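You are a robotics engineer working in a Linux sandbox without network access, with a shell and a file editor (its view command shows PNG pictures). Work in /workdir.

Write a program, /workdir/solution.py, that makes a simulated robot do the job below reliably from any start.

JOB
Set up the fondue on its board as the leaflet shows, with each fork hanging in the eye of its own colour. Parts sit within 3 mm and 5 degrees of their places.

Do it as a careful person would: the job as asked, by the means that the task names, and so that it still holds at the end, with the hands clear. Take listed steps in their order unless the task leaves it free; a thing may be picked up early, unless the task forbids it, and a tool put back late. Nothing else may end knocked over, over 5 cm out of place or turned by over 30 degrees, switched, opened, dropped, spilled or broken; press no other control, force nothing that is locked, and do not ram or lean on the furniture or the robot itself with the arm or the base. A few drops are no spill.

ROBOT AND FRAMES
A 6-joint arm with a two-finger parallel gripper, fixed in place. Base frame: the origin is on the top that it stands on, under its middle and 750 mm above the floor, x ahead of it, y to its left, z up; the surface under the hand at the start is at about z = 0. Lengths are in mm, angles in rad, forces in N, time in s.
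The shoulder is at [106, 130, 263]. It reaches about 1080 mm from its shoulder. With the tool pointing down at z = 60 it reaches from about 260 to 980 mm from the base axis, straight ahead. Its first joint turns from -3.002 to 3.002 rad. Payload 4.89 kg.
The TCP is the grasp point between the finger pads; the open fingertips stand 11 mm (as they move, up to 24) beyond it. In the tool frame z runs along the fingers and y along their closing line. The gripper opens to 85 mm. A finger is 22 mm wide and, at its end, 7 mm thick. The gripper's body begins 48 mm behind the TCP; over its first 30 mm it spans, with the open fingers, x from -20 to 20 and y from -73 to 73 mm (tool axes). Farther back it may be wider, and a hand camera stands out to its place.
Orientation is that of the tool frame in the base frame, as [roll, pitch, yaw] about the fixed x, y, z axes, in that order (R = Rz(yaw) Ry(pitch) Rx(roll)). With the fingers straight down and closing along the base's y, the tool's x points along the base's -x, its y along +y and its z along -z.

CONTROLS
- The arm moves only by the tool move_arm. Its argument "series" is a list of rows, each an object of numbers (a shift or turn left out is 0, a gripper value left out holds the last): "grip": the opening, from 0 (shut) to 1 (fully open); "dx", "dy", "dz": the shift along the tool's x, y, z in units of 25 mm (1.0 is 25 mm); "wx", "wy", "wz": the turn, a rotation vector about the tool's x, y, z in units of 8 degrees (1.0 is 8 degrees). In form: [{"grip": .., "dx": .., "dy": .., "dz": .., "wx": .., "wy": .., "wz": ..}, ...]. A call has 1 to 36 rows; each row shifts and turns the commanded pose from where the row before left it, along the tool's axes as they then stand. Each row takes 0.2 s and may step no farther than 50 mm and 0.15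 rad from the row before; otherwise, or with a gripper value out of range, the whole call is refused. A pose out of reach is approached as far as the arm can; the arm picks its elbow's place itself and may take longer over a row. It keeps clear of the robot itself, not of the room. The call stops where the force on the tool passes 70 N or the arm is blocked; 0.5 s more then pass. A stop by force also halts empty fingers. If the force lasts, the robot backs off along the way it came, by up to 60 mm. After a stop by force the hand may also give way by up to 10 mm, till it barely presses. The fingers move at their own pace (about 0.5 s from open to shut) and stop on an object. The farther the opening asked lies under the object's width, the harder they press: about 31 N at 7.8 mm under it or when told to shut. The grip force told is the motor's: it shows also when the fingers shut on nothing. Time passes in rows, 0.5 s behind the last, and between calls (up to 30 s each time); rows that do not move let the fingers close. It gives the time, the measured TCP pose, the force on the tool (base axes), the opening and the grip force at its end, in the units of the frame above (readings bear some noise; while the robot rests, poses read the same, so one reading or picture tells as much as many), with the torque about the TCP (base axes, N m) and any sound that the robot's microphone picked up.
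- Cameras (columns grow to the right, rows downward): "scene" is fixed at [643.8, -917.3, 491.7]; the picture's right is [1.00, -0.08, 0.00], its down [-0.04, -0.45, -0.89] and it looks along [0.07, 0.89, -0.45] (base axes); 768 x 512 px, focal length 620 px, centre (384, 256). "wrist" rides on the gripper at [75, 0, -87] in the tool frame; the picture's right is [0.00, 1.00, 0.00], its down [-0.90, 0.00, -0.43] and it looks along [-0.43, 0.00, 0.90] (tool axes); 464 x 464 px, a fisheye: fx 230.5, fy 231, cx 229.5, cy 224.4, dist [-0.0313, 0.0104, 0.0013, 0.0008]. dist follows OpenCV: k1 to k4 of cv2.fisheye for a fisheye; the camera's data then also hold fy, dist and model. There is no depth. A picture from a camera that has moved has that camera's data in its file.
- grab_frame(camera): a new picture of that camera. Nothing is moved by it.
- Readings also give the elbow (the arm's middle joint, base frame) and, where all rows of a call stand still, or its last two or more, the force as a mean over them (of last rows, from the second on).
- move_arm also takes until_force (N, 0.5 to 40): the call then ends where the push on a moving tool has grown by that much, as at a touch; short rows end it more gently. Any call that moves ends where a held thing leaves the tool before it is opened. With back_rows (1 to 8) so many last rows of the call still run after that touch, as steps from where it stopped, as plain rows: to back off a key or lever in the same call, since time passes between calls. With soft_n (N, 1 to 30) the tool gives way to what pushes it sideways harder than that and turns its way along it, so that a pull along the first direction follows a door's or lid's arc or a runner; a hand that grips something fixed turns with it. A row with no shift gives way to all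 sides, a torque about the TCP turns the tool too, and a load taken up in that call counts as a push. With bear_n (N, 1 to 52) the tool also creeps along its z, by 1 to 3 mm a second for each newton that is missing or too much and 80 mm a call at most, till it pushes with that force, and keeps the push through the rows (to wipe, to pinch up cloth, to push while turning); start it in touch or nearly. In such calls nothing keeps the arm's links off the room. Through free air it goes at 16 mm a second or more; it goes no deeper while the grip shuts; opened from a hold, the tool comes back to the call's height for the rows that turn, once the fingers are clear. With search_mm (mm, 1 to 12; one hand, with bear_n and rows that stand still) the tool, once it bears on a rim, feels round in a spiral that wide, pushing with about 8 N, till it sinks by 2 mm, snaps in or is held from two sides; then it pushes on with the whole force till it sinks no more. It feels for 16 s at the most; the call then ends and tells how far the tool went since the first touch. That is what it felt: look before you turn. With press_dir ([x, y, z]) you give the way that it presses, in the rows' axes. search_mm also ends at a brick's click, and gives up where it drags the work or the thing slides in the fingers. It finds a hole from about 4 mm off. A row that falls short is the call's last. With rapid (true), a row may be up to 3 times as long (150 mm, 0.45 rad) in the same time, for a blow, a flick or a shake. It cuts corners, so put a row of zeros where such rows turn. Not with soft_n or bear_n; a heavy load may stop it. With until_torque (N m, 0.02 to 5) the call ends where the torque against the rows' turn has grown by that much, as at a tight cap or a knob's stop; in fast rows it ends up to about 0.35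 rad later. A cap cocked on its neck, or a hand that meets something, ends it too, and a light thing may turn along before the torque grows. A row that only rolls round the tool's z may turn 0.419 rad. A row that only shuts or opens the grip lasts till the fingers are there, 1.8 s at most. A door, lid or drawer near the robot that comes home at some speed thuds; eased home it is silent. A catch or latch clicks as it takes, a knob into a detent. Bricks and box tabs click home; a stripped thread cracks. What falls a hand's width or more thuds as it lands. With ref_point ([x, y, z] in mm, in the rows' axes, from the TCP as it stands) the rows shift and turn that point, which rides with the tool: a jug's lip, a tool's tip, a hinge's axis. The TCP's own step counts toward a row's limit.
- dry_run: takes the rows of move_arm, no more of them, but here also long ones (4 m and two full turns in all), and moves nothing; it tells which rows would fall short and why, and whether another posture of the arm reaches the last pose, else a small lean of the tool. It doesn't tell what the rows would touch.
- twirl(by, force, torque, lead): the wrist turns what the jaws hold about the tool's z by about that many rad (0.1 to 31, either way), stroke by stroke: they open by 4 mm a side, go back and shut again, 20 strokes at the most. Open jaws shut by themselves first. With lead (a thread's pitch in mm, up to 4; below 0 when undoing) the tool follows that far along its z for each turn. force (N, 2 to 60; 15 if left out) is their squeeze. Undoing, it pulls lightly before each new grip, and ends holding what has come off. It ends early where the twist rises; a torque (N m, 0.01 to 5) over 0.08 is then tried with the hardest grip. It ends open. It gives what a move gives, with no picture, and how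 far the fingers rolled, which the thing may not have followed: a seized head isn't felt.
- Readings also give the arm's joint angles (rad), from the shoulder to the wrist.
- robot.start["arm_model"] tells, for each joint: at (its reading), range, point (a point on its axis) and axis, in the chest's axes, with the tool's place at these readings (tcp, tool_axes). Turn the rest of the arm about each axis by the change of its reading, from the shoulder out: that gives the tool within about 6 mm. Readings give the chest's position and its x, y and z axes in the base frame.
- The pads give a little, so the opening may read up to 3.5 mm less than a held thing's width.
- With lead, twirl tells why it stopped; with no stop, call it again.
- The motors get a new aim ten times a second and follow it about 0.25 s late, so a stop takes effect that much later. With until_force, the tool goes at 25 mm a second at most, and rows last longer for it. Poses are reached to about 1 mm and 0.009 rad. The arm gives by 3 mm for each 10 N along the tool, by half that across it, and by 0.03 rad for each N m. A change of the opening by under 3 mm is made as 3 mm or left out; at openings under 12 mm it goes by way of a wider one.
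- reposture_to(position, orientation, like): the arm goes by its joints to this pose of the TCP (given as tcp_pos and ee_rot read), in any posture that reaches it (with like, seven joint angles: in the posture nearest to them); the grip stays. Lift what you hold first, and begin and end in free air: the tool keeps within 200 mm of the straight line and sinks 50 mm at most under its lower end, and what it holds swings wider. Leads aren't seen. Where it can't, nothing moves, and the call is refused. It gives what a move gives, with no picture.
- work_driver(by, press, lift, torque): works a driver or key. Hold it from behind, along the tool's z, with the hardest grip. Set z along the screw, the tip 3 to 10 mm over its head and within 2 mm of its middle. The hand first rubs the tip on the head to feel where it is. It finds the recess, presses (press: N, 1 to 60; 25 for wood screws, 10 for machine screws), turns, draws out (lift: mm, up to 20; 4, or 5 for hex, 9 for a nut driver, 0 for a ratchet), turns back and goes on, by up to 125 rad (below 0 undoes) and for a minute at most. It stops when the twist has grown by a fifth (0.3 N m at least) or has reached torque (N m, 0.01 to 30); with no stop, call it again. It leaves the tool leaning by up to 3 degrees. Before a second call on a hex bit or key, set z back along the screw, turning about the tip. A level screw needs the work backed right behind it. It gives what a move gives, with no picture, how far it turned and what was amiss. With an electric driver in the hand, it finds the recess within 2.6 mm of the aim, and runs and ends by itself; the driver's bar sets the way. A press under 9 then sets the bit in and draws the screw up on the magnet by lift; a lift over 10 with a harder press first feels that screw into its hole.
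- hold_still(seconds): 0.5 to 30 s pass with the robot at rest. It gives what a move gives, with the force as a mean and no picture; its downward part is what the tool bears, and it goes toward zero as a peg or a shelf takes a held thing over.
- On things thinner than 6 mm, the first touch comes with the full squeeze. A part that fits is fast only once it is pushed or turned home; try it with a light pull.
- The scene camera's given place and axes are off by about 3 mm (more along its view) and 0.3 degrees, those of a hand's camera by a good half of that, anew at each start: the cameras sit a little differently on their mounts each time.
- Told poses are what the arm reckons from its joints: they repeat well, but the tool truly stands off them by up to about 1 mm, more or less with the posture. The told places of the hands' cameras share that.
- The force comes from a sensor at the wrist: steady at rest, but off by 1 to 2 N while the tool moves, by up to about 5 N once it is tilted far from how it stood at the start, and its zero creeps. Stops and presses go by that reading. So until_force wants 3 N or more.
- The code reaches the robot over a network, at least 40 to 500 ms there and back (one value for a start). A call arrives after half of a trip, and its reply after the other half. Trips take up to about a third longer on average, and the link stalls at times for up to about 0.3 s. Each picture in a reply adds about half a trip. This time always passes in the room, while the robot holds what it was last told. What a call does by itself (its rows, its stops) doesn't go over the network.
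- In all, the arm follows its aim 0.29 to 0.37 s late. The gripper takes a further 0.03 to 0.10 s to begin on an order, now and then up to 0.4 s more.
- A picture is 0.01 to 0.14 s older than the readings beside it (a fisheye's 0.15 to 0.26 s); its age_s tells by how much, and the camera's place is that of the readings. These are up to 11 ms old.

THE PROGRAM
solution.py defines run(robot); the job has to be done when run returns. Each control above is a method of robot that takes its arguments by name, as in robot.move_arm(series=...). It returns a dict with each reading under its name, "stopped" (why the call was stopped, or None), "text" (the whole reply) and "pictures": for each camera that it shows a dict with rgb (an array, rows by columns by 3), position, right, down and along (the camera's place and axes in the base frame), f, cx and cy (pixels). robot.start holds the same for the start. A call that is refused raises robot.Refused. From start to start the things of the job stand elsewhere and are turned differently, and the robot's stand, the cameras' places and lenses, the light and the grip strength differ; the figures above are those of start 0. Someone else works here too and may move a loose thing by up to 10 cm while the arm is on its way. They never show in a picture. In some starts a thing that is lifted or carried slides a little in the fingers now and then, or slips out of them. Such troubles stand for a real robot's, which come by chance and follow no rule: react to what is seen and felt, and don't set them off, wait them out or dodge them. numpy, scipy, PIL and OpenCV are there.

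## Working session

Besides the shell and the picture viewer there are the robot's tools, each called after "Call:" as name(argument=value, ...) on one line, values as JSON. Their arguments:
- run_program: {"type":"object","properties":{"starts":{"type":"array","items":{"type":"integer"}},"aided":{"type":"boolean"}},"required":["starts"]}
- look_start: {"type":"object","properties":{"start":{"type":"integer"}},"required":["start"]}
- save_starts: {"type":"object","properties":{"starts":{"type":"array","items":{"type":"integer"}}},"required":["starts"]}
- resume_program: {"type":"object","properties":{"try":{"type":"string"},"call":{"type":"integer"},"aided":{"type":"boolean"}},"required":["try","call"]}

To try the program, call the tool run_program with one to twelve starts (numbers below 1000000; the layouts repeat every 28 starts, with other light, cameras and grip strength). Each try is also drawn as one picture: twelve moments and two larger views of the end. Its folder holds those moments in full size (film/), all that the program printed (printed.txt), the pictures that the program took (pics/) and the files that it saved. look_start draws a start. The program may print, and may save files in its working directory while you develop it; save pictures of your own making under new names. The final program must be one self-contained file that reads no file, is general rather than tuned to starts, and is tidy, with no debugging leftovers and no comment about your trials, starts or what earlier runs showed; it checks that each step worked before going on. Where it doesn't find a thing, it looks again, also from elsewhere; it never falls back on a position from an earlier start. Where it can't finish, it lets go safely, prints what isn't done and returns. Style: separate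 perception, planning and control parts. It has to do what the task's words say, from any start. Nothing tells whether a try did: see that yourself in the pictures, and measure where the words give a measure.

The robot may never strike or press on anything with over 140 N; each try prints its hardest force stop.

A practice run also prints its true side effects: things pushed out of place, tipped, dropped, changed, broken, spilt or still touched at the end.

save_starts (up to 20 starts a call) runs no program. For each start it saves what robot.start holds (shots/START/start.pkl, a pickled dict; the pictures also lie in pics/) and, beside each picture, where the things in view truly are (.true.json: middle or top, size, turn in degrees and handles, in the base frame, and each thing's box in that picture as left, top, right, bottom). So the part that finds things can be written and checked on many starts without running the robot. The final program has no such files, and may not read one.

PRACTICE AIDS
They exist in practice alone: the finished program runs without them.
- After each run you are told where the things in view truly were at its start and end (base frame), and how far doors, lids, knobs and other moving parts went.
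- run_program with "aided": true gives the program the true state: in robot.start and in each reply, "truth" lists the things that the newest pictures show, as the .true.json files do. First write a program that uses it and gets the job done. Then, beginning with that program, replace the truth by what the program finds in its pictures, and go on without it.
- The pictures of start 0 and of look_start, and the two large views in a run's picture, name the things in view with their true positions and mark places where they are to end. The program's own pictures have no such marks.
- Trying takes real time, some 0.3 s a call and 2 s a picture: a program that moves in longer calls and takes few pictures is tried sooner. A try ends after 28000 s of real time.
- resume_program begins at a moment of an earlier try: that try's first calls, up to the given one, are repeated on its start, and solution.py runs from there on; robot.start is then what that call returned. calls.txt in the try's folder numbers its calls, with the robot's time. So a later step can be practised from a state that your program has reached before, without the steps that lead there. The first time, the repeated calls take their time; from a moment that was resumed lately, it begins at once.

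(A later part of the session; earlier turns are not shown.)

```bash
cd /workdir && cat src/c1_fit.py src/f_arm.py
```

```text
# ======================================================================================
# Perception: pictures, and the fit of an outline to their edges
# ======================================================================================

def hand_solids(tool, gap):
    """What the hand hides from its own camera."""
    tip, half = fingertip(gap), gap / 2
    solids = [Box(tool, (-40, -75, -200), (22, 75, 0.2 * gap - 51))]
    for frame in (tool, tool @ spin(Z, np.pi)):
        solids += [Box(frame, (-12.5, half - 1, tip - 44), (12.5, half + 10, tip + 1.5)),
                   Box(frame, (-20, half - 3, tip - 60), (20, half + 26, tip - 33))]
    return solids


def ramp(value, low, high):
    return np.clip((value - low) / (high - low), 0, 1)


def surface_looks(rgb):
    hue, saturation, value = cv2.split(cv2.cvtColor(cv2.GaussianBlur(rgb, (0, 0), 0.6), cv2.COLOR_RGB2HSV))
    value = value / np.percentile(value, 85)

    def tint(middle, width, vivid):
        return ramp(np.abs(wrap(hue - middle, 360)), width + 4, width - 3) * ramp(saturation, vivid / 2.5, vivid)

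    return {"red": tint(-3, 13, 0.3), "yellow": tint(55, 18, 0.3), "green": tint(125, 30, 0.3),
            "blue": tint(214, 22, 0.4), "wood": tint(24, 12, 0.22),
            "dark": ramp(value, 0.8, 0.5), "grey": ramp(saturation, 0.4, 0.15),
            "pale": ramp(value, 0.4, 0.65) * ramp(saturation, 0.35, 0.15)}


class View:
    """One picture with its camera. The mount is the correction of the camera's told place."""

    def __init__(self, picture, tool, gap, mount):
        self.told = pose(picture["position"], Rotation.from_matrix(
            np.column_stack([picture["right"], picture["down"], picture["along"]])).as_matrix())
        self.lens = {key: picture.get(key) for key in ("f", "fy", "cx", "cy", "dist")}
        self.tool, self.gap, self.mount = tool, gap, mount
        self.hand = hand_solids(tool, gap)
        rgb = np.asarray(picture["rgb"], np.float32)
        self.rgb = np.minimum(rgb * self.white_balance(rgb), 255)
        soft = cv2.GaussianBlur(self.rgb, (0, 0), 0.5)
        self.looks = {}
        self.slopes = [cv2.Scharr(soft, cv2.CV_32F, *order, scale=1 / 32) for order in ((1, 0), (0, 1))]

    @staticmethod
    def white_balance(rgb):
        """Gains that make the pale table grey."""
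        pixels = rgb[::3, ::3].reshape(-1, 3)
        high, low = pixels.max(1), pixels.min(1)
        pale = pixels[(high < 250) & (high > 130) & (low > 0.66 * high)]
        if len(pale) < 100:
            return np.ones(3, np.float32)
        white = np.median(pale / pale.mean(1, keepdims=True), 0)
        return (white.max() / white).astype(np.float32)

    @property
    def camera(self):
        return self.told @ self.mount

    def project(self, points):
        p, lens = carry(inverse(self.camera), points), self.lens
        r = np.hypot(p[..., 0], p[..., 1]) + 1e-9
        t = np.arctan2(r, p[..., 2])
        k = lens["dist"]
        bent = t * (1 + t ** 2 * (k[0] + t ** 2 * (k[1] + t ** 2 * (k[2] + t ** 2 * k[3])))) / r
        return np.stack([lens["f"] * bent * p[..., 0] + lens["cx"], lens["fy"] * bent * p[..., 1] + lens["cy"]], -1)

    def inside(self, pixels):
        return np.linalg.norm(pixels - (self.lens["cx"], self.lens["cy"]), axis=-1) < 0.93 * self.lens["f"]

    def sees(self, points, solids=()):
        seen = self.inside(self.project(points))
        for solid in [*self.hand, *solids]:
            if seen.any():
                seen &= ~solid.hides(points, self.camera[:3, 3])
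        return seen

    @staticmethod
    def sample(image, pixels):
        pixels = np.asarray(pixels, np.float32)
        return cv2.remap(image, pixels[..., 0], pixels[..., 1], cv2.INTER_LINEAR)

    def look(self, name):
        """How much each pixel looks like this kind of surface, from 0 to 1; "free" is what the hand doesn't hide."""
        if not self.looks:
            self.looks = surface_looks(self.rgb)
            rows, columns = np.mgrid[:self.rgb.shape[0]:4, :self.rgb.shape[1]:4] + 1.5
            x, y = (columns - self.lens["cx"]) / self.lens["f"], (rows - self.lens["cy"]) / self.lens["fy"]
            t = np.hypot(x, y)
            t_true = t * (1 - self.lens["dist"][0] * t ** 2)
            rays = np.stack([x * np.sin(t_true) / t, y * np.sin(t_true) / t, np.cos(t_true)], -1)
            free = self.sees(carry(self.camera, 400 * rays.reshape(-1, 3))).reshape(t.shape).astype(np.float32)
            self.looks["free"] = cv2.resize(cv2.erode(free, np.ones((3, 3))), self.rgb.shape[1::-1])
        return self.looks[name]

    def look_at(self, name, points):
        return self.sample(self.look(name), self.project(points)[None])[0]


class Trace:
    """The visible part of a shape's outline in one view."""

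    def __init__(self, view, shape, T, others=()):
        self.view, e = view, shape.outline
        points = carry(T, e["at"])
        along, cap, wall = (e[key] @ T[:3, :3].T for key in ("along", "cap", "wall"))
        sight = unit(view.camera[:3, 3] - points)
        flank = np.cross(along, sight)
        is_rod = e["girth"] != 0
        points = points + unit(flank) * e["girth"][:, None]
        cap_seen, wall_seen = np.sum(cap * sight, 1) > 0, np.sum(wall * sight, 1) > 0
        outward = np.where(is_rod[:, None], flank * e["girth"][:, None], np.where(cap_seen[:, None], wall, cap))
        keep = is_rod | np.where(cap_seen & wall_seen, ~e["contour"], (cap_seen | wall_seen) & ~e["crease"])
        keep &= (np.linalg.norm(flank, axis=1) > 0.25) & (e["aspect"] * (np.abs(sight @ T[:3, 2]) - 0.68) >= 0)
        keep &= view.sees(points + 0.7 * sight, [*shape.solids_at(T), *others])
        self.edges, self.points = e[keep], points[keep]
        self.pixels = view.project(self.points)
        tangent = unit(view.project(self.points + 0.1 * along[keep]) - self.pixels)
        normal = tangent[:, ::-1] * (1, -1)
        away = view.project(self.points + 0.1 * unit(outward[keep])) - self.pixels
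        self.normals = normal * np.sign(np.sum(normal * away, 1))[:, None]

    def __len__(self):
        return len(self.points)

    def across(self, offsets):
        """For each point, the pixels at these offsets along its normal."""
        return self.pixels[:, None] + np.asarray(offsets)[None, :, None] * self.normals[:, None]

    def contrast(self, at):
        """The cue's fall across each edge point, if it were at these pixels, in levels per pixel."""
        dx, dy = (np.einsum("nkc,nc->nk", View.sample(s, at), self.edges["cue"]) for s in self.view.slopes)
        across = -(dx * self.normals[:, :1] + dy * self.normals[:, 1:])
        sideways = np.abs(dx * self.normals[:, 1:] - dy * self.normals[:, :1])
        return np.where(self.edges["either"][:, None], np.abs(across), across) - 0.5 * sideways

    def match(self, reach):
        """For each point, the offset of the best edge within reach and a weight for it."""
        offsets = np.arange(-reach - 1, reach + 1.01, 0.5)
        c = self.contrast(self.across(offsets))
        c = (c[:, :-2] + 2 * c[:, 1:-1] + c[:, 2:]) / 4
        offsets, rows = offsets[1:-1], np.arange(len(c))
        peak = (c[:, 1:-1] >= c[:, :-2]) & (c[:, 1:-1] >= c[:, 2:]) & (c[:, 1:-1] > 1.5)
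        merit = peak * np.sqrt(np.abs(c[:, 1:-1])) * np.exp(-0.5 * (offsets[1:-1] / reach) ** 2)
        k = merit.argmax(1) + 1
        before, best, after = c[rows, k - 1], c[rows, k], c[rows, k + 1]
        fine = np.clip(0.25 * (before - after) / (before - 2 * best + after - 1e-6), -0.25, 0.25)
        return offsets[k] + fine, peak.any(1) * best ** 2 / (best ** 2 + 25)

    def motion(self, frame):
        """How each point moves along its normal, in pixels, as it is shifted and turned in this frame."""
        pull = np.stack([np.sum((self.view.project(self.points + 0.1 * axis) - self.pixels) * self.normals, 1)
                         for axis in np.eye(3)], 1) / 0.1
        return np.hstack([pull @ frame[:3, :3], np.cross(self.points - frame[:3, 3], pull) @ frame[:3, :3]])


@dataclass
class Fit:
    pose: np.ndarray
    support: float  # the share of the visible outline that lies on edges
    points: int

    @property
    def merit(self):
        return self.support * self.points / (self.points + 15)


def best_first(fits):
    return sorted(fits, key=lambda fit: -fit.merit)


CLEAR, SURE, LIKELY = 0.6, 0.42, 0.28  # merits of a fit
EDGE_NOISE = 0.9  # px; wide, since neighbouring points err together
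# How far a fit may shift and turn a thing.
ON_TABLE = np.array([20, 20, 0.15, 0.001, 0.001, 0.3])
NUDGED = np.array([3, 3, 0.15, 0.001, 0.001, 0.03])
SWUNG = np.array([0.3, 0.3, 2, 0.001, 0.001, 0.05])
ASKEW = np.array([10, 10, 6, 0.15, 0.15, 0.2])


def robust(offsets, weights, reach):
    return weights / (1 + (offsets / (0.25 + 0.2 * reach)) ** 2) / EDGE_NOISE ** 2


def likeness(views, shape, T, others=()):
    """A quick measure, 0 to 1, of how well the outline lies on edges at this pose."""
    traces = [t for t in (Trace(view, shape, T, others) for view in views) if len(t)]
    c = [np.maximum(t.contrast(t.across([-1, 0, 1])).max(1), 0) for t in traces]
    return sum(np.sum(each / (each + 6)) for each in c) / (sum(map(len, traces)) + 8)


def best_turned(views, shape, T, others, trust=0.0):
    """The pose turned about its axis so that the rods (legs or handle) lie best on edges; trust favours no turn."""
    rods, period = replace(shape, outline=shape.outline[shape.outline["girth"] != 0]), TURN / shape.symmetry

    def score(turn):
        bias = 1 + trust * np.exp(-(turn / (5 * DEG)) ** 2)
        return bias * (0.1 + likeness(views, rods, T @ spin(Z, turn), others))

    return T @ spin(Z, max(np.arange(-period / 2, period / 2, 2.5 * DEG), key=score))


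def slide_onto_edges(views, shape, T, others):
    """The best of the level shifts of a pose by a few millimetres, as a rough fit."""
    shifts = np.array([(x, y, 0) for x, y in product(np.linspace(-9, 9, 13), repeat=2)])
    traces = [t for t in (Trace(view, shape, T, others) for view in views) if len(t)]
    c = [np.maximum(t.contrast(t.view.project(t.points[:, None] + shifts)), 0) for t in traces]
    hits, count = sum((np.sum(each / (each + 6), 0) for each in c), np.zeros(len(shifts))), sum(map(len, traces))
    return Fit(moved(T, shifts[hits.argmax()]), hits.max() / max(count, 1), count)


def fit_pose(views, shape, guess, freedom=ON_TABLE, frame=None, others=(), reaches=(4, 3, 2, 1.5, 1.5, 1.5)):
    """Pulls the outline onto the edges. Freedom is the spread of the guess along and about the frame's axes."""
    frame = flat(*guess[:3, 3]) if frame is None else frame
    if not shape.symmetry and abs(guess[2, 2]) > 0.8:
        freedom = freedom * (1, 1, 1, 1, 1, 0.001)
    delta = np.zeros(6)

    def current():
        return frame @ step(delta) @ inverse(frame) @ guess

    for reach in reaches:
        H, g = np.diag(freedom ** -2.0), -delta * freedom ** -2.0
        for view in views:
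            trace = Trace(view, shape, current(), others)
            if len(trace):
                offsets, weights = trace.match(reach)
                J = trace.motion(moved(frame, frame[:3, :3] @ delta[:3]))
                Jw = J.T * robust(offsets, weights, reach)
                H, g = H + Jw @ J, g + Jw @ offsets
        delta += np.linalg.solve(H, g)
    matches = [t.match(1.5) for t in (Trace(view, shape, current(), others) for view in views) if len(t)]
    count = sum(len(offsets) for offsets, _ in matches)
    hits = sum(np.sum((np.abs(offsets) < 0.9) * weights) for offsets, weights in matches)
    return Fit(current(), hits / max(count, 1), count)


def calibrate(views, shape, guess, others=()):
    """Finds the camera's mount together with the pose of a thing on the table; the views share the mount."""
    mount, mount_error, T = views[0].mount, difference(ORIGIN, views[0].mount), guess
    spread = np.r_[ON_TABLE, 2.0, 2.0, 2.5, 0.004, 0.004, 0.004, np.full(3 * len(views), 0.35)]
    sways = np.zeros((len(views), 3))
    for reach in (4, 3, 3, 2, 2, 1.5, 1.5, 1.5):
        H = np.diag(spread ** -2.0)
        g = -np.r_[0, 0, T[2, 3] - guess[2, 3], 0, 0, 0, mount_error, sways.ravel()] * spread ** -2.0
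        frame = flat(*T[:3, 3])
        for i, view in enumerate(views):
            trace = Trace(view, shape, moved(T, sways[i]), others)
            if len(trace):
                offsets, weights = trace.match(reach)
                J = np.zeros((len(trace), len(spread)))
                J[:, :6], J[:, 6:12] = trace.motion(frame), -trace.motion(view.camera)
                J[:, 12 + 3 * i:15 + 3 * i] = J[:, :3]
                Jw = J.T * robust(offsets, weights, reach)
                H, g = H + Jw @ J, g + Jw @ offsets
        delta = np.linalg.solve(H, g)
        T = frame @ step(delta[:6] * (1, 1, 1, 0, 0, 1)) @ inverse(frame) @ T
        mount_error += delta[6:12]
        sways += delta[12:].reshape(-1, 3)
        mount[:] = step(mount_error)
    return T


def pooled_support(view, world, names):
    """The share of these things' visible outlines that lies on edges, and the count of their points."""
    traces = [Trace(view, world.shapes[name], world.poses[name], world.solids(name)) for name in names]
    hits = [(np.abs(offsets) < 1.6) * weights for offsets, weights in (t.match(2) for t in traces if len(t))]
    count = sum(map(len, hits))
    return sum(map(np.sum, hits)) / max(count, 1), count


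def best_fit(views, shape, guess, **options):
    """The best of the fits that begin at and round a guess."""
    starts = [guess] + [moved(guess, 3 * way) for way in (X, -X, Y, -Y)]
    return best_first(fit_pose(views, shape, start, **options) for start in starts)[0]


def eye_top(view, eye, side, others):
    """The colours along three arcs on the near (1) or far (-1) side of an eye's top; None if that is hidden."""
    facing = np.arctan2(*(side * (view.camera[:3, 3] - eye))[1::-1])
    arcs = eye - Z + np.multiply.outer((8, 9, 10), heading(facing + np.arange(-60, 61, 5) * DEG))
    return View.sample(view.rgb, view.project(arcs)) if view.sees(arcs[1] + Z, others).all() else None


def side_of_eye(view, colour, eye, others):
    """Whether a fork's shank runs down before an eye (1), behind it (-1) or through it (0).

    Before the eye it cuts through the colour of the near side. In it, it mirrors that colour, and shows as a stripe
    on the far side."""
    near, far = (eye_top(view, eye, side, others) for side in (1, -1))
    if near is not None:
        tint = near.mean(0) @ CUES[colour]
        if tint[6:-6].min() < 0.5 * np.percentile(tint, 75):
            return 1
    if far is not None:
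        left, middle, right = far[:, :-12], far[:, 6:-6], far[:, 12:]
        stripe = np.sqrt(np.maximum(np.sum((middle - left) * (middle - right), -1), 0))
        if np.mean(2 * stripe / np.linalg.norm(left + right, axis=-1), 0).max() < 0.19:
            return -1
    return 0


# ======================================================================================
# Control
# ======================================================================================

class Trouble(Exception):
    """A step did not go as planned."""


class Bump(Trouble):
    """The arm met something, or did not get where it was sent."""


class Lost(Exception):
    """A thing can't be found or can't be brought to its place."""


class Arm:
    """Moves the tool along poses and keeps the newest readings."""
    FULL_GAP, MAX_ROWS = 85.0, 36

    def __init__(self, robot):
        self.robot, self.reading = robot, robot.start
        self.mount = np.eye(4)

    @property
    def pose(self):
        return pose(self.reading["tcp_pos"], Rotation.from_euler("xyz", self.reading["ee_rot"]).as_matrix())

    @property
    def joints(self):
        return np.delete(np.array(self.reading["joint angles"], float), 2)

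    @property
    def gap(self):
        return float(self.reading["finger_gap"])

    @property
    def force(self):
        return np.array(self.reading.get("mean force", self.reading["contact_force"]), float)

    @staticmethod
    def row(A, B):
        d = difference(A, B)
        return dict(zip(("dx", "dy", "dz", "wx", "wy", "wz"), map(float, np.r_[d[:3] / 25, d[3:] / (8 * DEG)])))

    def send(self, rows, **options):
        try:
            self.reading = self.robot.move_arm(series=rows, **options)
        except self.robot.Refused as refusal:
            return f"the move was refused: {refusal}"
        return self.reading["stopped"]

    def follow(self, path, stride=42.0, gap=None, **options):
        """Runs through a dense list of poses, easing in and out. Gives the reason if the call was stopped."""
        steps = np.diff(path[:, :3, 3], axis=0)
        shifts = np.linalg.norm(steps, axis=1)
        bends = np.r_[0, np.linalg.norm(np.diff(unit(steps), axis=0), axis=1)] * (shifts > 2)
        turns = Rotation.from_matrix(path[:-1, :3, :3].transpose(0, 2, 1) @ path[1:, :3, :3]).magnitude()
        marks = np.r_[0, np.cumsum(np.maximum(shifts, turns * 330) / stride + bends + 1e-9)]
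        count = int(marks[-1] + 2.2) if marks[-1] > 0.25 else 1
        paces = np.minimum(np.minimum(np.arange(count) + 0.7, count - 0.3 - np.arange(count)) / 2, 1)
        stops = []
        for at in np.interp(np.cumsum(paces) / paces.sum() * marks[-1], marks, np.arange(len(path))):
            i = min(int(at), len(path) - 2)
            stops.append(path[i] @ step(difference(path[i], path[i + 1]) * (at - i)))
        for first in range(0, count, self.MAX_ROWS):
            poses = [self.pose] + stops[first:first + self.MAX_ROWS]
            if np.linalg.norm(poses[1][:3, 3] - poses[0][:3, 3]) > 49 or \
                    np.linalg.norm(difference(*poses[:2])[3:]) > 0.148:
                return "the arm is off its path"
            rows = [self.row(A, B) for A, B in zip(poses, poses[1:])]
            if gap is not None:
                rows[0]["grip"] = gap / self.FULL_GAP
            stopped = self.send(rows, **options)
            if stopped:
                return stopped
        if np.linalg.norm(self.pose[:3, 3] - path[-1][:3, 3]) > 12:
            return "the arm fell short"
        return None

    def line(self, target, stride=25.0, **options):
        return self.follow(straight(self.pose, target), stride, **options)

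    def settle(self, target, point=(0, 0, 0), within=0.35):
        """Small corrections till this point of the tool is over its place at target."""
        for _ in range(3):
            if np.linalg.norm((carry(self.pose, point) - carry(target, point))[:2]) < within:
                break
            stopped = self.send([self.row(self.pose, target), {"dx": 0.0}])
            if stopped:
                return stopped
        return None

    def grip(self, gap):
        self.send([{"grip": gap / self.FULL_GAP}, {"dx": 0.0}, {"dx": 0.0}])

    def rest(self, seconds=0.6):
        self.reading = self.robot.hold_still(seconds=seconds)

    def can_follow(self, poses):
        poses = [self.pose, *poses]
        try:
            reply = self.robot.dry_run(series=[self.row(A, B) for A, B in zip(poses, poses[1:])])
        except self.robot.Refused:
            return False
        return not reply.get("would fall short")

    def look(self):
        """A picture from the hand's camera, taken once the arm has come to rest."""
        self.rest(0.5)
        picture = self.robot.grab_frame(camera="wrist")["pictures"]["wrist"]
        return View(picture, self.pose, self.gap, self.mount)


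def check(stopped):
    if stopped and "left the tool" in stopped:
        raise Trouble("it slipped out of the fingers")
    if stopped:
        raise Bump(stopped)


@dataclass
class Load:
    name: str
    hold: Hold
    in_hand: np.ndarray  # the part's pose in the tool frame
    first_down: np.ndarray  # which way was down in the tool frame when it was taken


class Pilot:
    """Takes the hand and its load along planned routes."""
    SAG = 14.0  # room that is kept under a load, since it may slide

    def __init__(self, robot, world):
        self.arm, self.kin, self.world = Arm(robot), Kinematics(robot.start), world
        self.load = None

    def clearance(self):
        held = self.load and self.load.name
        return Clearance(self.kin, self.world.solids(held) + self.world.hazards(held))

    def route(self, target, gap):
        goal, load, balls, upright = self.kin.solve(target)[0], self.load, None, None
        if self.kin.slack(goal) < JOINT_SLACK / 2:
            return None
        if load:
            own = SHAPES[load.name].balls
            balls = np.column_stack([carry(load.in_hand, own[:, :3]), own[:, 3]])
            if load.name not in FORKS and load.hold.seats:
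                upright = load.in_hand[:3, 2]
                balls = np.vstack([balls, balls - self.SAG * np.r_[upright, 0]])
        path = plan_route(self.clearance(), self.arm.joints, goal, gap, balls, upright)
        if path is None and load:
            path = plan_route(self.clearance(), self.arm.joints, goal, gap, balls, upright, widening=0.03)
        return None if path is None else self.kin.forward(path)

    def go(self, target, gap=None, then=()):
        """Goes to target, if there is a way there and on through the poses that are to follow."""
        path = self.route(target, self.arm.gap if gap is None else max(gap, self.arm.gap))
        if path is None:
            return False
        if not self.arm.can_follow([*path[np.linspace(0, len(path) - 1, min(len(path), 30)).astype(int)][1:], *then]):
            return False
        check(self.arm.follow(path, 32 if self.load else 42, gap))
        return True

    def rise_to(self, height):
        """Takes the hand straight up, as far as it gets without touching anything."""
        if self.arm.pose[2, 3] < height:
            self.arm.line(moved(self.arm.pose, (height - self.arm.pose[2, 3]) * Z), 5, until_force=12)

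    def is_free(self, target, gap):
        q = self.kin.solve(target)
        return self.kin.slack(q)[0] > JOINT_SLACK and self.clearance()(q, gap)[0] > 5
```

```bash
cd /workdir && cat dev.py f8.py chk.py; ls runs | tail -30; diff src_v28/g_job.py src/g_job.py
```

```text
import pickle, time, traceback
np.set_printoptions(precision=2, suppress=True, linewidth=170)
LOG, EVENTS, JOB, SENDS = [], [], [], []
def dev_look(self):
    self.rest(0.5)
    reply = self.robot.grab_frame(camera="wrist"); picture = reply["pictures"]["wrist"]
    j = JOB[0] if JOB else None; ld = j and j.pilot.load
    LOG.append(dict(pic=picture, tool=self.pose, gap=self.gap, mount=self.mount.copy(), clock=self.reading['clock'], truth=reply.get('truth'), force=self.force,
                    world=dict(j.world.poses) if j else None, held=ld and ld.name, in_hand=ld and ld.in_hand, seated=j and list(j.world.seated)))
    v = View(picture, self.pose, self.gap, self.mount); v.index = len(LOG) - 1
    return v
Arm.look = dev_look
def dev_save(extra=None): pickle.dump((LOG, extra), open('views.pkl', 'wb')); open('events.txt', 'w').write('\n'.join(EVENTS) + '\n'); open('sends.txt', 'w').write('\n'.join(SENDS) + '\n')
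def ev(text): EVENTS.append(f"{len(LOG)-1} {JOB[0].arm.reading['clock']:.0f}s {text}" if JOB else text)
def truth_poses(things):
    out = {}; forks = iter(('green', 'red', 'blue', 'yellow'))
    for t in things:
        n, c, y = t['name'], np.array(t['centre'], float), t['yaw'] * DEG
        if n == 'fondue fork':
            d = y + 90 * DEG; p = c - 22 * heading(d); out[next(forks) + ' fork'] = lying(p[0], p[1], 20, d)
        elif n == 'fondue pot':
            p = c - 30.5 * heading(y - 90 * DEG); out[n] = flat(p[0], p[1], 0, y - 90 * DEG)
        else: out[n] = flat(c[0], c[1], 0, y)
    return out
def truth_world(things):
    w = World(); P = truth_poses(things); w.eye_colours = ['red', 'yellow', 'green', 'blue']
    w.shapes[BOARD] = board_shape(w.eye_colours); w.poses = P; w.place_fork_rest()
    w.outline_table()
    return w
MID={'burner cup':(0,0,12),'fuel tin':(0,0,20),'flame ring':(0,0,8),'snuffer':(0,0,15.5),'iron stand':(0,0,43),'fondue pot':(30.5,0,36),'pot lid':(0,0,19.5),**{f:(0,0,-22) for f in FORKS},BOARD:(0,0,67.5),'leaflet':(0,0,133)}
def versus(name,T,truth=None):
    m=carry(T,MID[name]); c=[t for t in (truth or (LOG and LOG[-1]['truth']) or []) if t['name']==('fondue fork' if name in FORKS else name)]
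    if not c: return ''
    t=min(c,key=lambda t:np.linalg.norm(np.array(t['centre'])-m))
    e=np.array(t['centre'])-m
    return f" err {e[0]:.1f},{e[1]:.1f},{e[2]:.1f} tilt {t['tilt']}"
def short(x):
    if isinstance(x,str): return x
    if isinstance(x,(bool,np.bool_)): return str(bool(x))
    if isinstance(x,float): return f'{x:.1f}'
    if isinstance(x,Fit): return f'{x.support:.2f}/{x.points}'
    if isinstance(x,Transfer): return f'{x.name} cost {x.cost:.1f} lean {np.arccos(min(1,-(x.source@x.hold.entry)[2,2]))/DEG:.0f} w {x.hold.width} '+('seat' if x.spot is None else f'spot {x.spot[:2,3]}')
    return ''
def traced(cls,fn):
    f=getattr(cls,fn)
    def g(self,*a,**k):
        j=JOB[0] if JOB else None; ld=j and j.pilot.load; before=ld and ld.in_hand; t0=time.process_time()
        r=f(self,*a,**k)
        if not j: return r
        n=a[0] if a and isinstance(a[0],str) else ld.name if ld else None
        if fn=='board_is_there': n=BOARD
        T=r.pose if isinstance(r,Fit) else j.world.poses.get(n)
        extra=''
        if fn=='fit_in_seat' and r.merit>0.45: return r
        if fn=='board_is_there': extra=' %.2f/%d'%pooled_support(a[0],j.world,[BOARD,*j.world.seated])
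        dt=time.process_time()-t0
        ev(f"{fn} {n or ''} {short(r)}{extra}{versus(n,T) if T is not None else ''}"+(f' cpu {dt:.0f}' if dt>8 else ''))
        return r
    setattr(cls,fn,g)
for fn in ('approach','lower','is_home','recover','move_leaflet'): traced(Job,fn)
for fn in ('identify','measure','search','board_is_there','fit_in_seat','inspect'): traced(Scout,fn)
_can=Arm.can_follow
def dev_can(self,poses):
    r=_can(self,poses)
    if not r: ev('DRY RUN refused')
    return r
Arm.can_follow=dev_can
_route=Pilot.route
def dev_route(self,*a):
    r=_route(self,*a)
    if r is None: ev('no route')
    return r
Pilot.route=dev_route
_send=Arm.send
def dev_send(self,rows,**o):
    want=self.pose
    for w in rows: want=want@step(np.array([w.get(k,0) for k in ('dx','dy','dz','wx','wy','wz')])*np.r_[[25]*3,[8*DEG]*3])
    r=_send(self,rows,**o); d=difference(want,self.pose)
    SENDS.append(f"{len(LOG)-1} {self.reading['clock']:.1f} n{len(rows)} p{self.pose[:3,3].round(1)} off{(self.pose-want)[:3,3].round(1)} {np.linalg.norm(d[3:])/DEG:.1f} f{self.force.round(1)} t{self.reading['wrist_torque']} gap {self.gap} {self.reading['finger_force']} {r or ''}")
    if r and 'until_force' not in o or r and 'left' in r: ev(f'STOP {r} at {self.pose[:3,3]} f {self.force}')
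    return r
Arm.send=dev_send
NOTES=[]
def note(t):
    j=JOB[0]; text=f"{(j.remaining()+['end'])[0]}: {str(t)[:60]}"; ev('TROUBLE '+text+f' doubts {j.world.doubts}'); NOTES.append(f'{len(LOG)-1} {text}')
def _tinit(self,*a): Exception.__init__(self,*a); JOB and note(self)
Trouble.__init__=_tinit
_give=Job.give_up
def dev_give(self): print(traceback.format_exc()[-700:]); _give(self)
Job.give_up=dev_give
_look=Scout.look
def dev_slook(self):
    b=set(self.world.doubts); v=_look(self)
    for n in self.world.doubts-b: ev('DOUBT '+n+versus(n,self.world.poses[n])); NOTES.append(f'{len(LOG)-1} ?{n}')
    return v
Scout.look=dev_slook
_home=Job.is_home
def dev_home(self,target,short):
    r=_home(self,target,short)
    if not r or short>4 and self.pilot.load.name not in FORKS: NOTES.append(f'{len(LOG)-1} {self.pilot.load.name} short {short:.0f} {r}')
    return r
Job.is_home=dev_home
_init=Job.__init__
def dev_init(self,robot): _init(self,robot); JOB.append(self)
Job.__init__=dev_init
_run=run
def run(robot):
    try: _run(robot)
    except Exception: print(traceback.format_exc()[-900:])
    finally: dev_save(); print(' | '.join(NOTES)[:900])
from ov import *
import glob
out=[]
for f in sorted(glob.glob('runs/03[2-9]*/views.pkl')):
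    d=f.split('/')[1]; L,_=pickle.load(open(f,'rb'))
    for i,l in enumerate(L):
        if 'eye' in l:
            c,eye,_,_=l['eye']; v=View(l['pic'],l['tool'],l['gap'],l['mount'])
            t=min([t for t in l['truth'] if t['name']=='fondue fork'],key=lambda t:np.linalg.norm(np.array(t['centre'])-eye-56*Z))
            toward=unit((v.camera[:3,3]-eye)*(1,1,0)); m=np.array(t['centre'])
            g=carry(l['tool']@l['in_hand'],(0,0,20)); om=(m-eye)@toward; og=(g-eye)@toward
            off=om+np.sign(om-og)*np.tan(t['tilt']*DEG)*(m[2]-eye[2])
            out.append(dict(run=d,i=i,off=off,om=om,tilt=t['tilt'],h=m[2]-eye[2]+22,verdict=side_of_eye(v,c,eye,world_of(l).solids(c+' fork',BOARD)),**l))
pickle.dump(out,open('eyeviews.pkl','wb')); print(len(out))
def tile(o):
    v=View(o['pic'],o['tool'],o['gap'],o['mount']); c,eye,off,cov=o['eye']
    p=v.project(eye); x0,y0=(p-(28,38)).astype(int); S=4
    im=cv2.resize(np.ascontiguousarray(v.rgb[y0:y0+70,x0:x0+56,::-1]).astype(np.uint8),None,fx=S,fy=S,interpolation=cv2.INTER_CUBIC)
    q=(v.project(eye-Z)-(x0,y0)+0.5)*S; cv2.circle(im,tuple(q.astype(int)),2,(255,0,255),-1)
    return im
def sheet(sel,name): cv2.imwrite(name,montage([tile(o) for o in sel],8,1.0,[f"{o['run'][-4:]}:{o['i']} {o['off']:.0f} t{o['tilt']} h{o['h']:.0f} v{o['verdict']}" for o in sel]))
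odd=[o for o in out if o['run'][:3]=='033' and (o['h']>81 or o['verdict']!=(0 if abs(o['off'])<9 else np.sign(o['off'])))]
far=[o for o in out if o['run'][:3]=='033' and o['verdict']==-1 and not any(o is k for k in odd)]
print(len(odd),len(far)); sheet((odd+far)[:24],'v/a.png')
import numpy as np
def chk(tag,b,cup,tin,ring,snuf,stand,pot,lid,forks):
    x,y,a=b; c,s=np.cos(np.radians(a)),np.sin(np.radians(a))
    at=lambda u,v:np.array([x+c*u-s*v,y+s*u+c*v]); d=lambda p,u,v:np.linalg.norm(np.array(p[:2])-at(u,v))
    e=dict(cup=d(cup,-60,0),tin=d(tin,-60,0),ring=d(ring,-60,0),snuf=d(snuf,52,-50),stand=d(stand,-60,0),pot=d(pot,-60,-30.5),lid=d(lid,-60,0))
    e.update({n:d(f,118,v) for n,f,v in zip(('green','red','blue','yellow'),forks,(19,-57,57,-19))})
    w=max(e,key=e.get); print(tag,'worst',w,round(e[w],1),'pot',round(e['pot'],1),'stand yaw',(stand[2]-a+60)%120-60,'pot yaw',(pot[2]-a+180)%360-180)
if __name__=='__main__':
    chk(1000,(602,-122,-5),(542,-118),(542,-118),(541,-118),(650,-177),(542,-118,-5),(539,-149,-4),(542,-119),[(721,-113),(715,-188),(724,-76),(718,-150)])
    chk(1001,(601,-187,-7),(542,-180),(542,-180),(541,-179),(646,-243),(541,-179,-7),(538,-209,-6),(541,-180),[(720,-183),(710,-258),(725,-145),(715,-220)])
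    chk(1003,(670,-1,41),(625,-40),(625,-40),(626,-40),(742,-3),(625,-40,42),(644,-63,42),(625,-40),[(746,92),(796,35),(720,120),(770,64)])
    chk(1004,(630,53,48),(589,9),(590,8),(589,9),(701,58),(589,9,48),(611,-11,48),(589,8),[(694,153),(751,103),(667,179),(723,127)])
    chk(1005,(658,11,-135),(700,53),(701,54),(701,54),(586,8),(700,54,-15),(680,74,-135),(701,53),[(590,-86),(535,-33),(616,-114),(562,-59)])
    chk(1006,(654,32,45),(612,-11),(613,-11),(612,-11),(726,33),(612,-11,165),(633,-31,45),(611,-10),[(724,129),(778,75),(698,155),(750,102)])
    chk(1007,(681,42,40),(636,3),(635,3),(636,3),(754,37),(635,4,160),(656,-20,41),(636,3),[(759,133),(808,75),(734,162),(783,104)])
    chk(1008,(653,15,46),(612,-28),(612,-28),(612,-28),(725,17),(612,-27,165),(635,-48,49),(613,-28),[(722,113),(777,60),(695,140),(749,87)])
    chk(1009,(609,-158,180),(669,-159),(669,-158),(668,-158),(557,-108),(668,-159,59),(669,-130,179),(669,-160),[(490,-176),(491,-101),(490,-215),(490,-139)])
028_start1013
028_start1014
028_start1015
028_start1016
028_start1017
028_start1018
028_start1019
029_start1015
030_start1015
031_start1019
032_start1015
032_start1019
032_start2001
032_start2002
032_start2003
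032_start2004
032_start2005
032_start2006
032_start2007
032_start2008
033_start1015
033_start1019
033_start2003
033_start2007
033_start2008
033_start2011
033_start2012
033_start2013
033_start2014
033_start2015
8a9
> THREADED, BESIDE_EYE = 32.0, 14.5  # how far a fork is in when its eye is looked at, and how far off if it runs past
93,94c94,97
<     def lower(self, target, entry):
<         """Lowers the load till it touches, lining it up shortly before it enters. Tells how far short it stays."""
---
>     def lower(self, target, entry, end=-8.0):
>         """Lowers the load till it touches or is at the end height, lining it up shortly before it enters.
> 
>         Tells how far short of the target it stays."""
99c102
<             arm.line(self.tool_over(target, -8), 1.5 if entry < 30 else 4, until_force=5)
---
>             arm.line(self.tool_over(target, end), 1.5 if entry < 30 else 4, until_force=5)
107c110
<             return short < entry / 2
---
>             return short < entry - THREADED / 2
115c118,120
<         """Poses at and round a seat; those that make up for a slide in the fingers come first."""
---
>         """Poses at and round a seat; those that make up for a slide in the fingers come first.
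> 
>         A fork sinks at its handle's end, which takes its tines the other way."""
117c122
<         pace, way = 4.5 if load.name in FORKS else 2.7, unit(np.cross(Z, arm.pose[:3, 1]))
---
>         pace, way = -4.5 if load.name in FORKS else 2.7, unit(np.cross(Z, arm.pose[:3, 1]))
123,124c128,129
<     def feel_for_seat(self, target):
<         """Lowers the load into its seat."""
---
>     def feel_for_seat(self, target, end=-8.0):
>         """Lowers the load into its seat, and gives the pose at which it went in."""
130c135
<             short = self.lower(aim, entry)
---
>             short = self.lower(aim, entry, end)
132c137
<                 return
---
>                 return aim
135a141,160
>     def thread(self, target):
>         """Brings a fork's tines through its eye, as a view confirms, and gives the pose at which they went in."""
>         arm, name, aim, was_before = self.arm, self.pilot.load.name, target, False
>         for _ in range(3):
>             aim = self.feel_for_seat(aim, FORK_BLADE - THREADED)
>             view = arm.look()
>             side = side_of_eye(view, name.split()[0], target[:3, 3], self.world.solids(name, BOARD))
>             if side == 0 or (side < 0 and was_before):  # one step can't take it across the whole eye
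>                 return aim
>             was_before = side > 0
>             check(arm.line(self.tool_over(aim, FORK_BLADE + 12), 5))
>             aim = moved(aim, side * BESIDE_EYE * unit((target - view.camera)[:3, 3] * (1, 1, 0)))
>         raise Trouble("it does not go into its eye")
> 
>     def hang(self, target):
>         """A fork that has swung in the fingers is off at its tines, and much less so at its handle."""
>         off = (self.thread(target) - target)[:3, 3]
>         self.arm.line(self.tool_over(moved(target, off / 5), -8), 4, until_force=5)
>         self.check_load()
> 
155c180,183
<         self.feel_for_seat(target)
---
>         if name in FORKS:
>             self.hang(target)
>         else:
>             self.feel_for_seat(target)
217c245,247
<             self.set_down(free_spots(world, load.name, 30))
---
>             rise = 4 if load.name in FORKS else 0  # the fingertips may reach below a fork
>             self.set_down([moved(spot, rise * Z) for spot in free_spots(world, load.name, 30)])
>             world.doubts.add(load.name)
```

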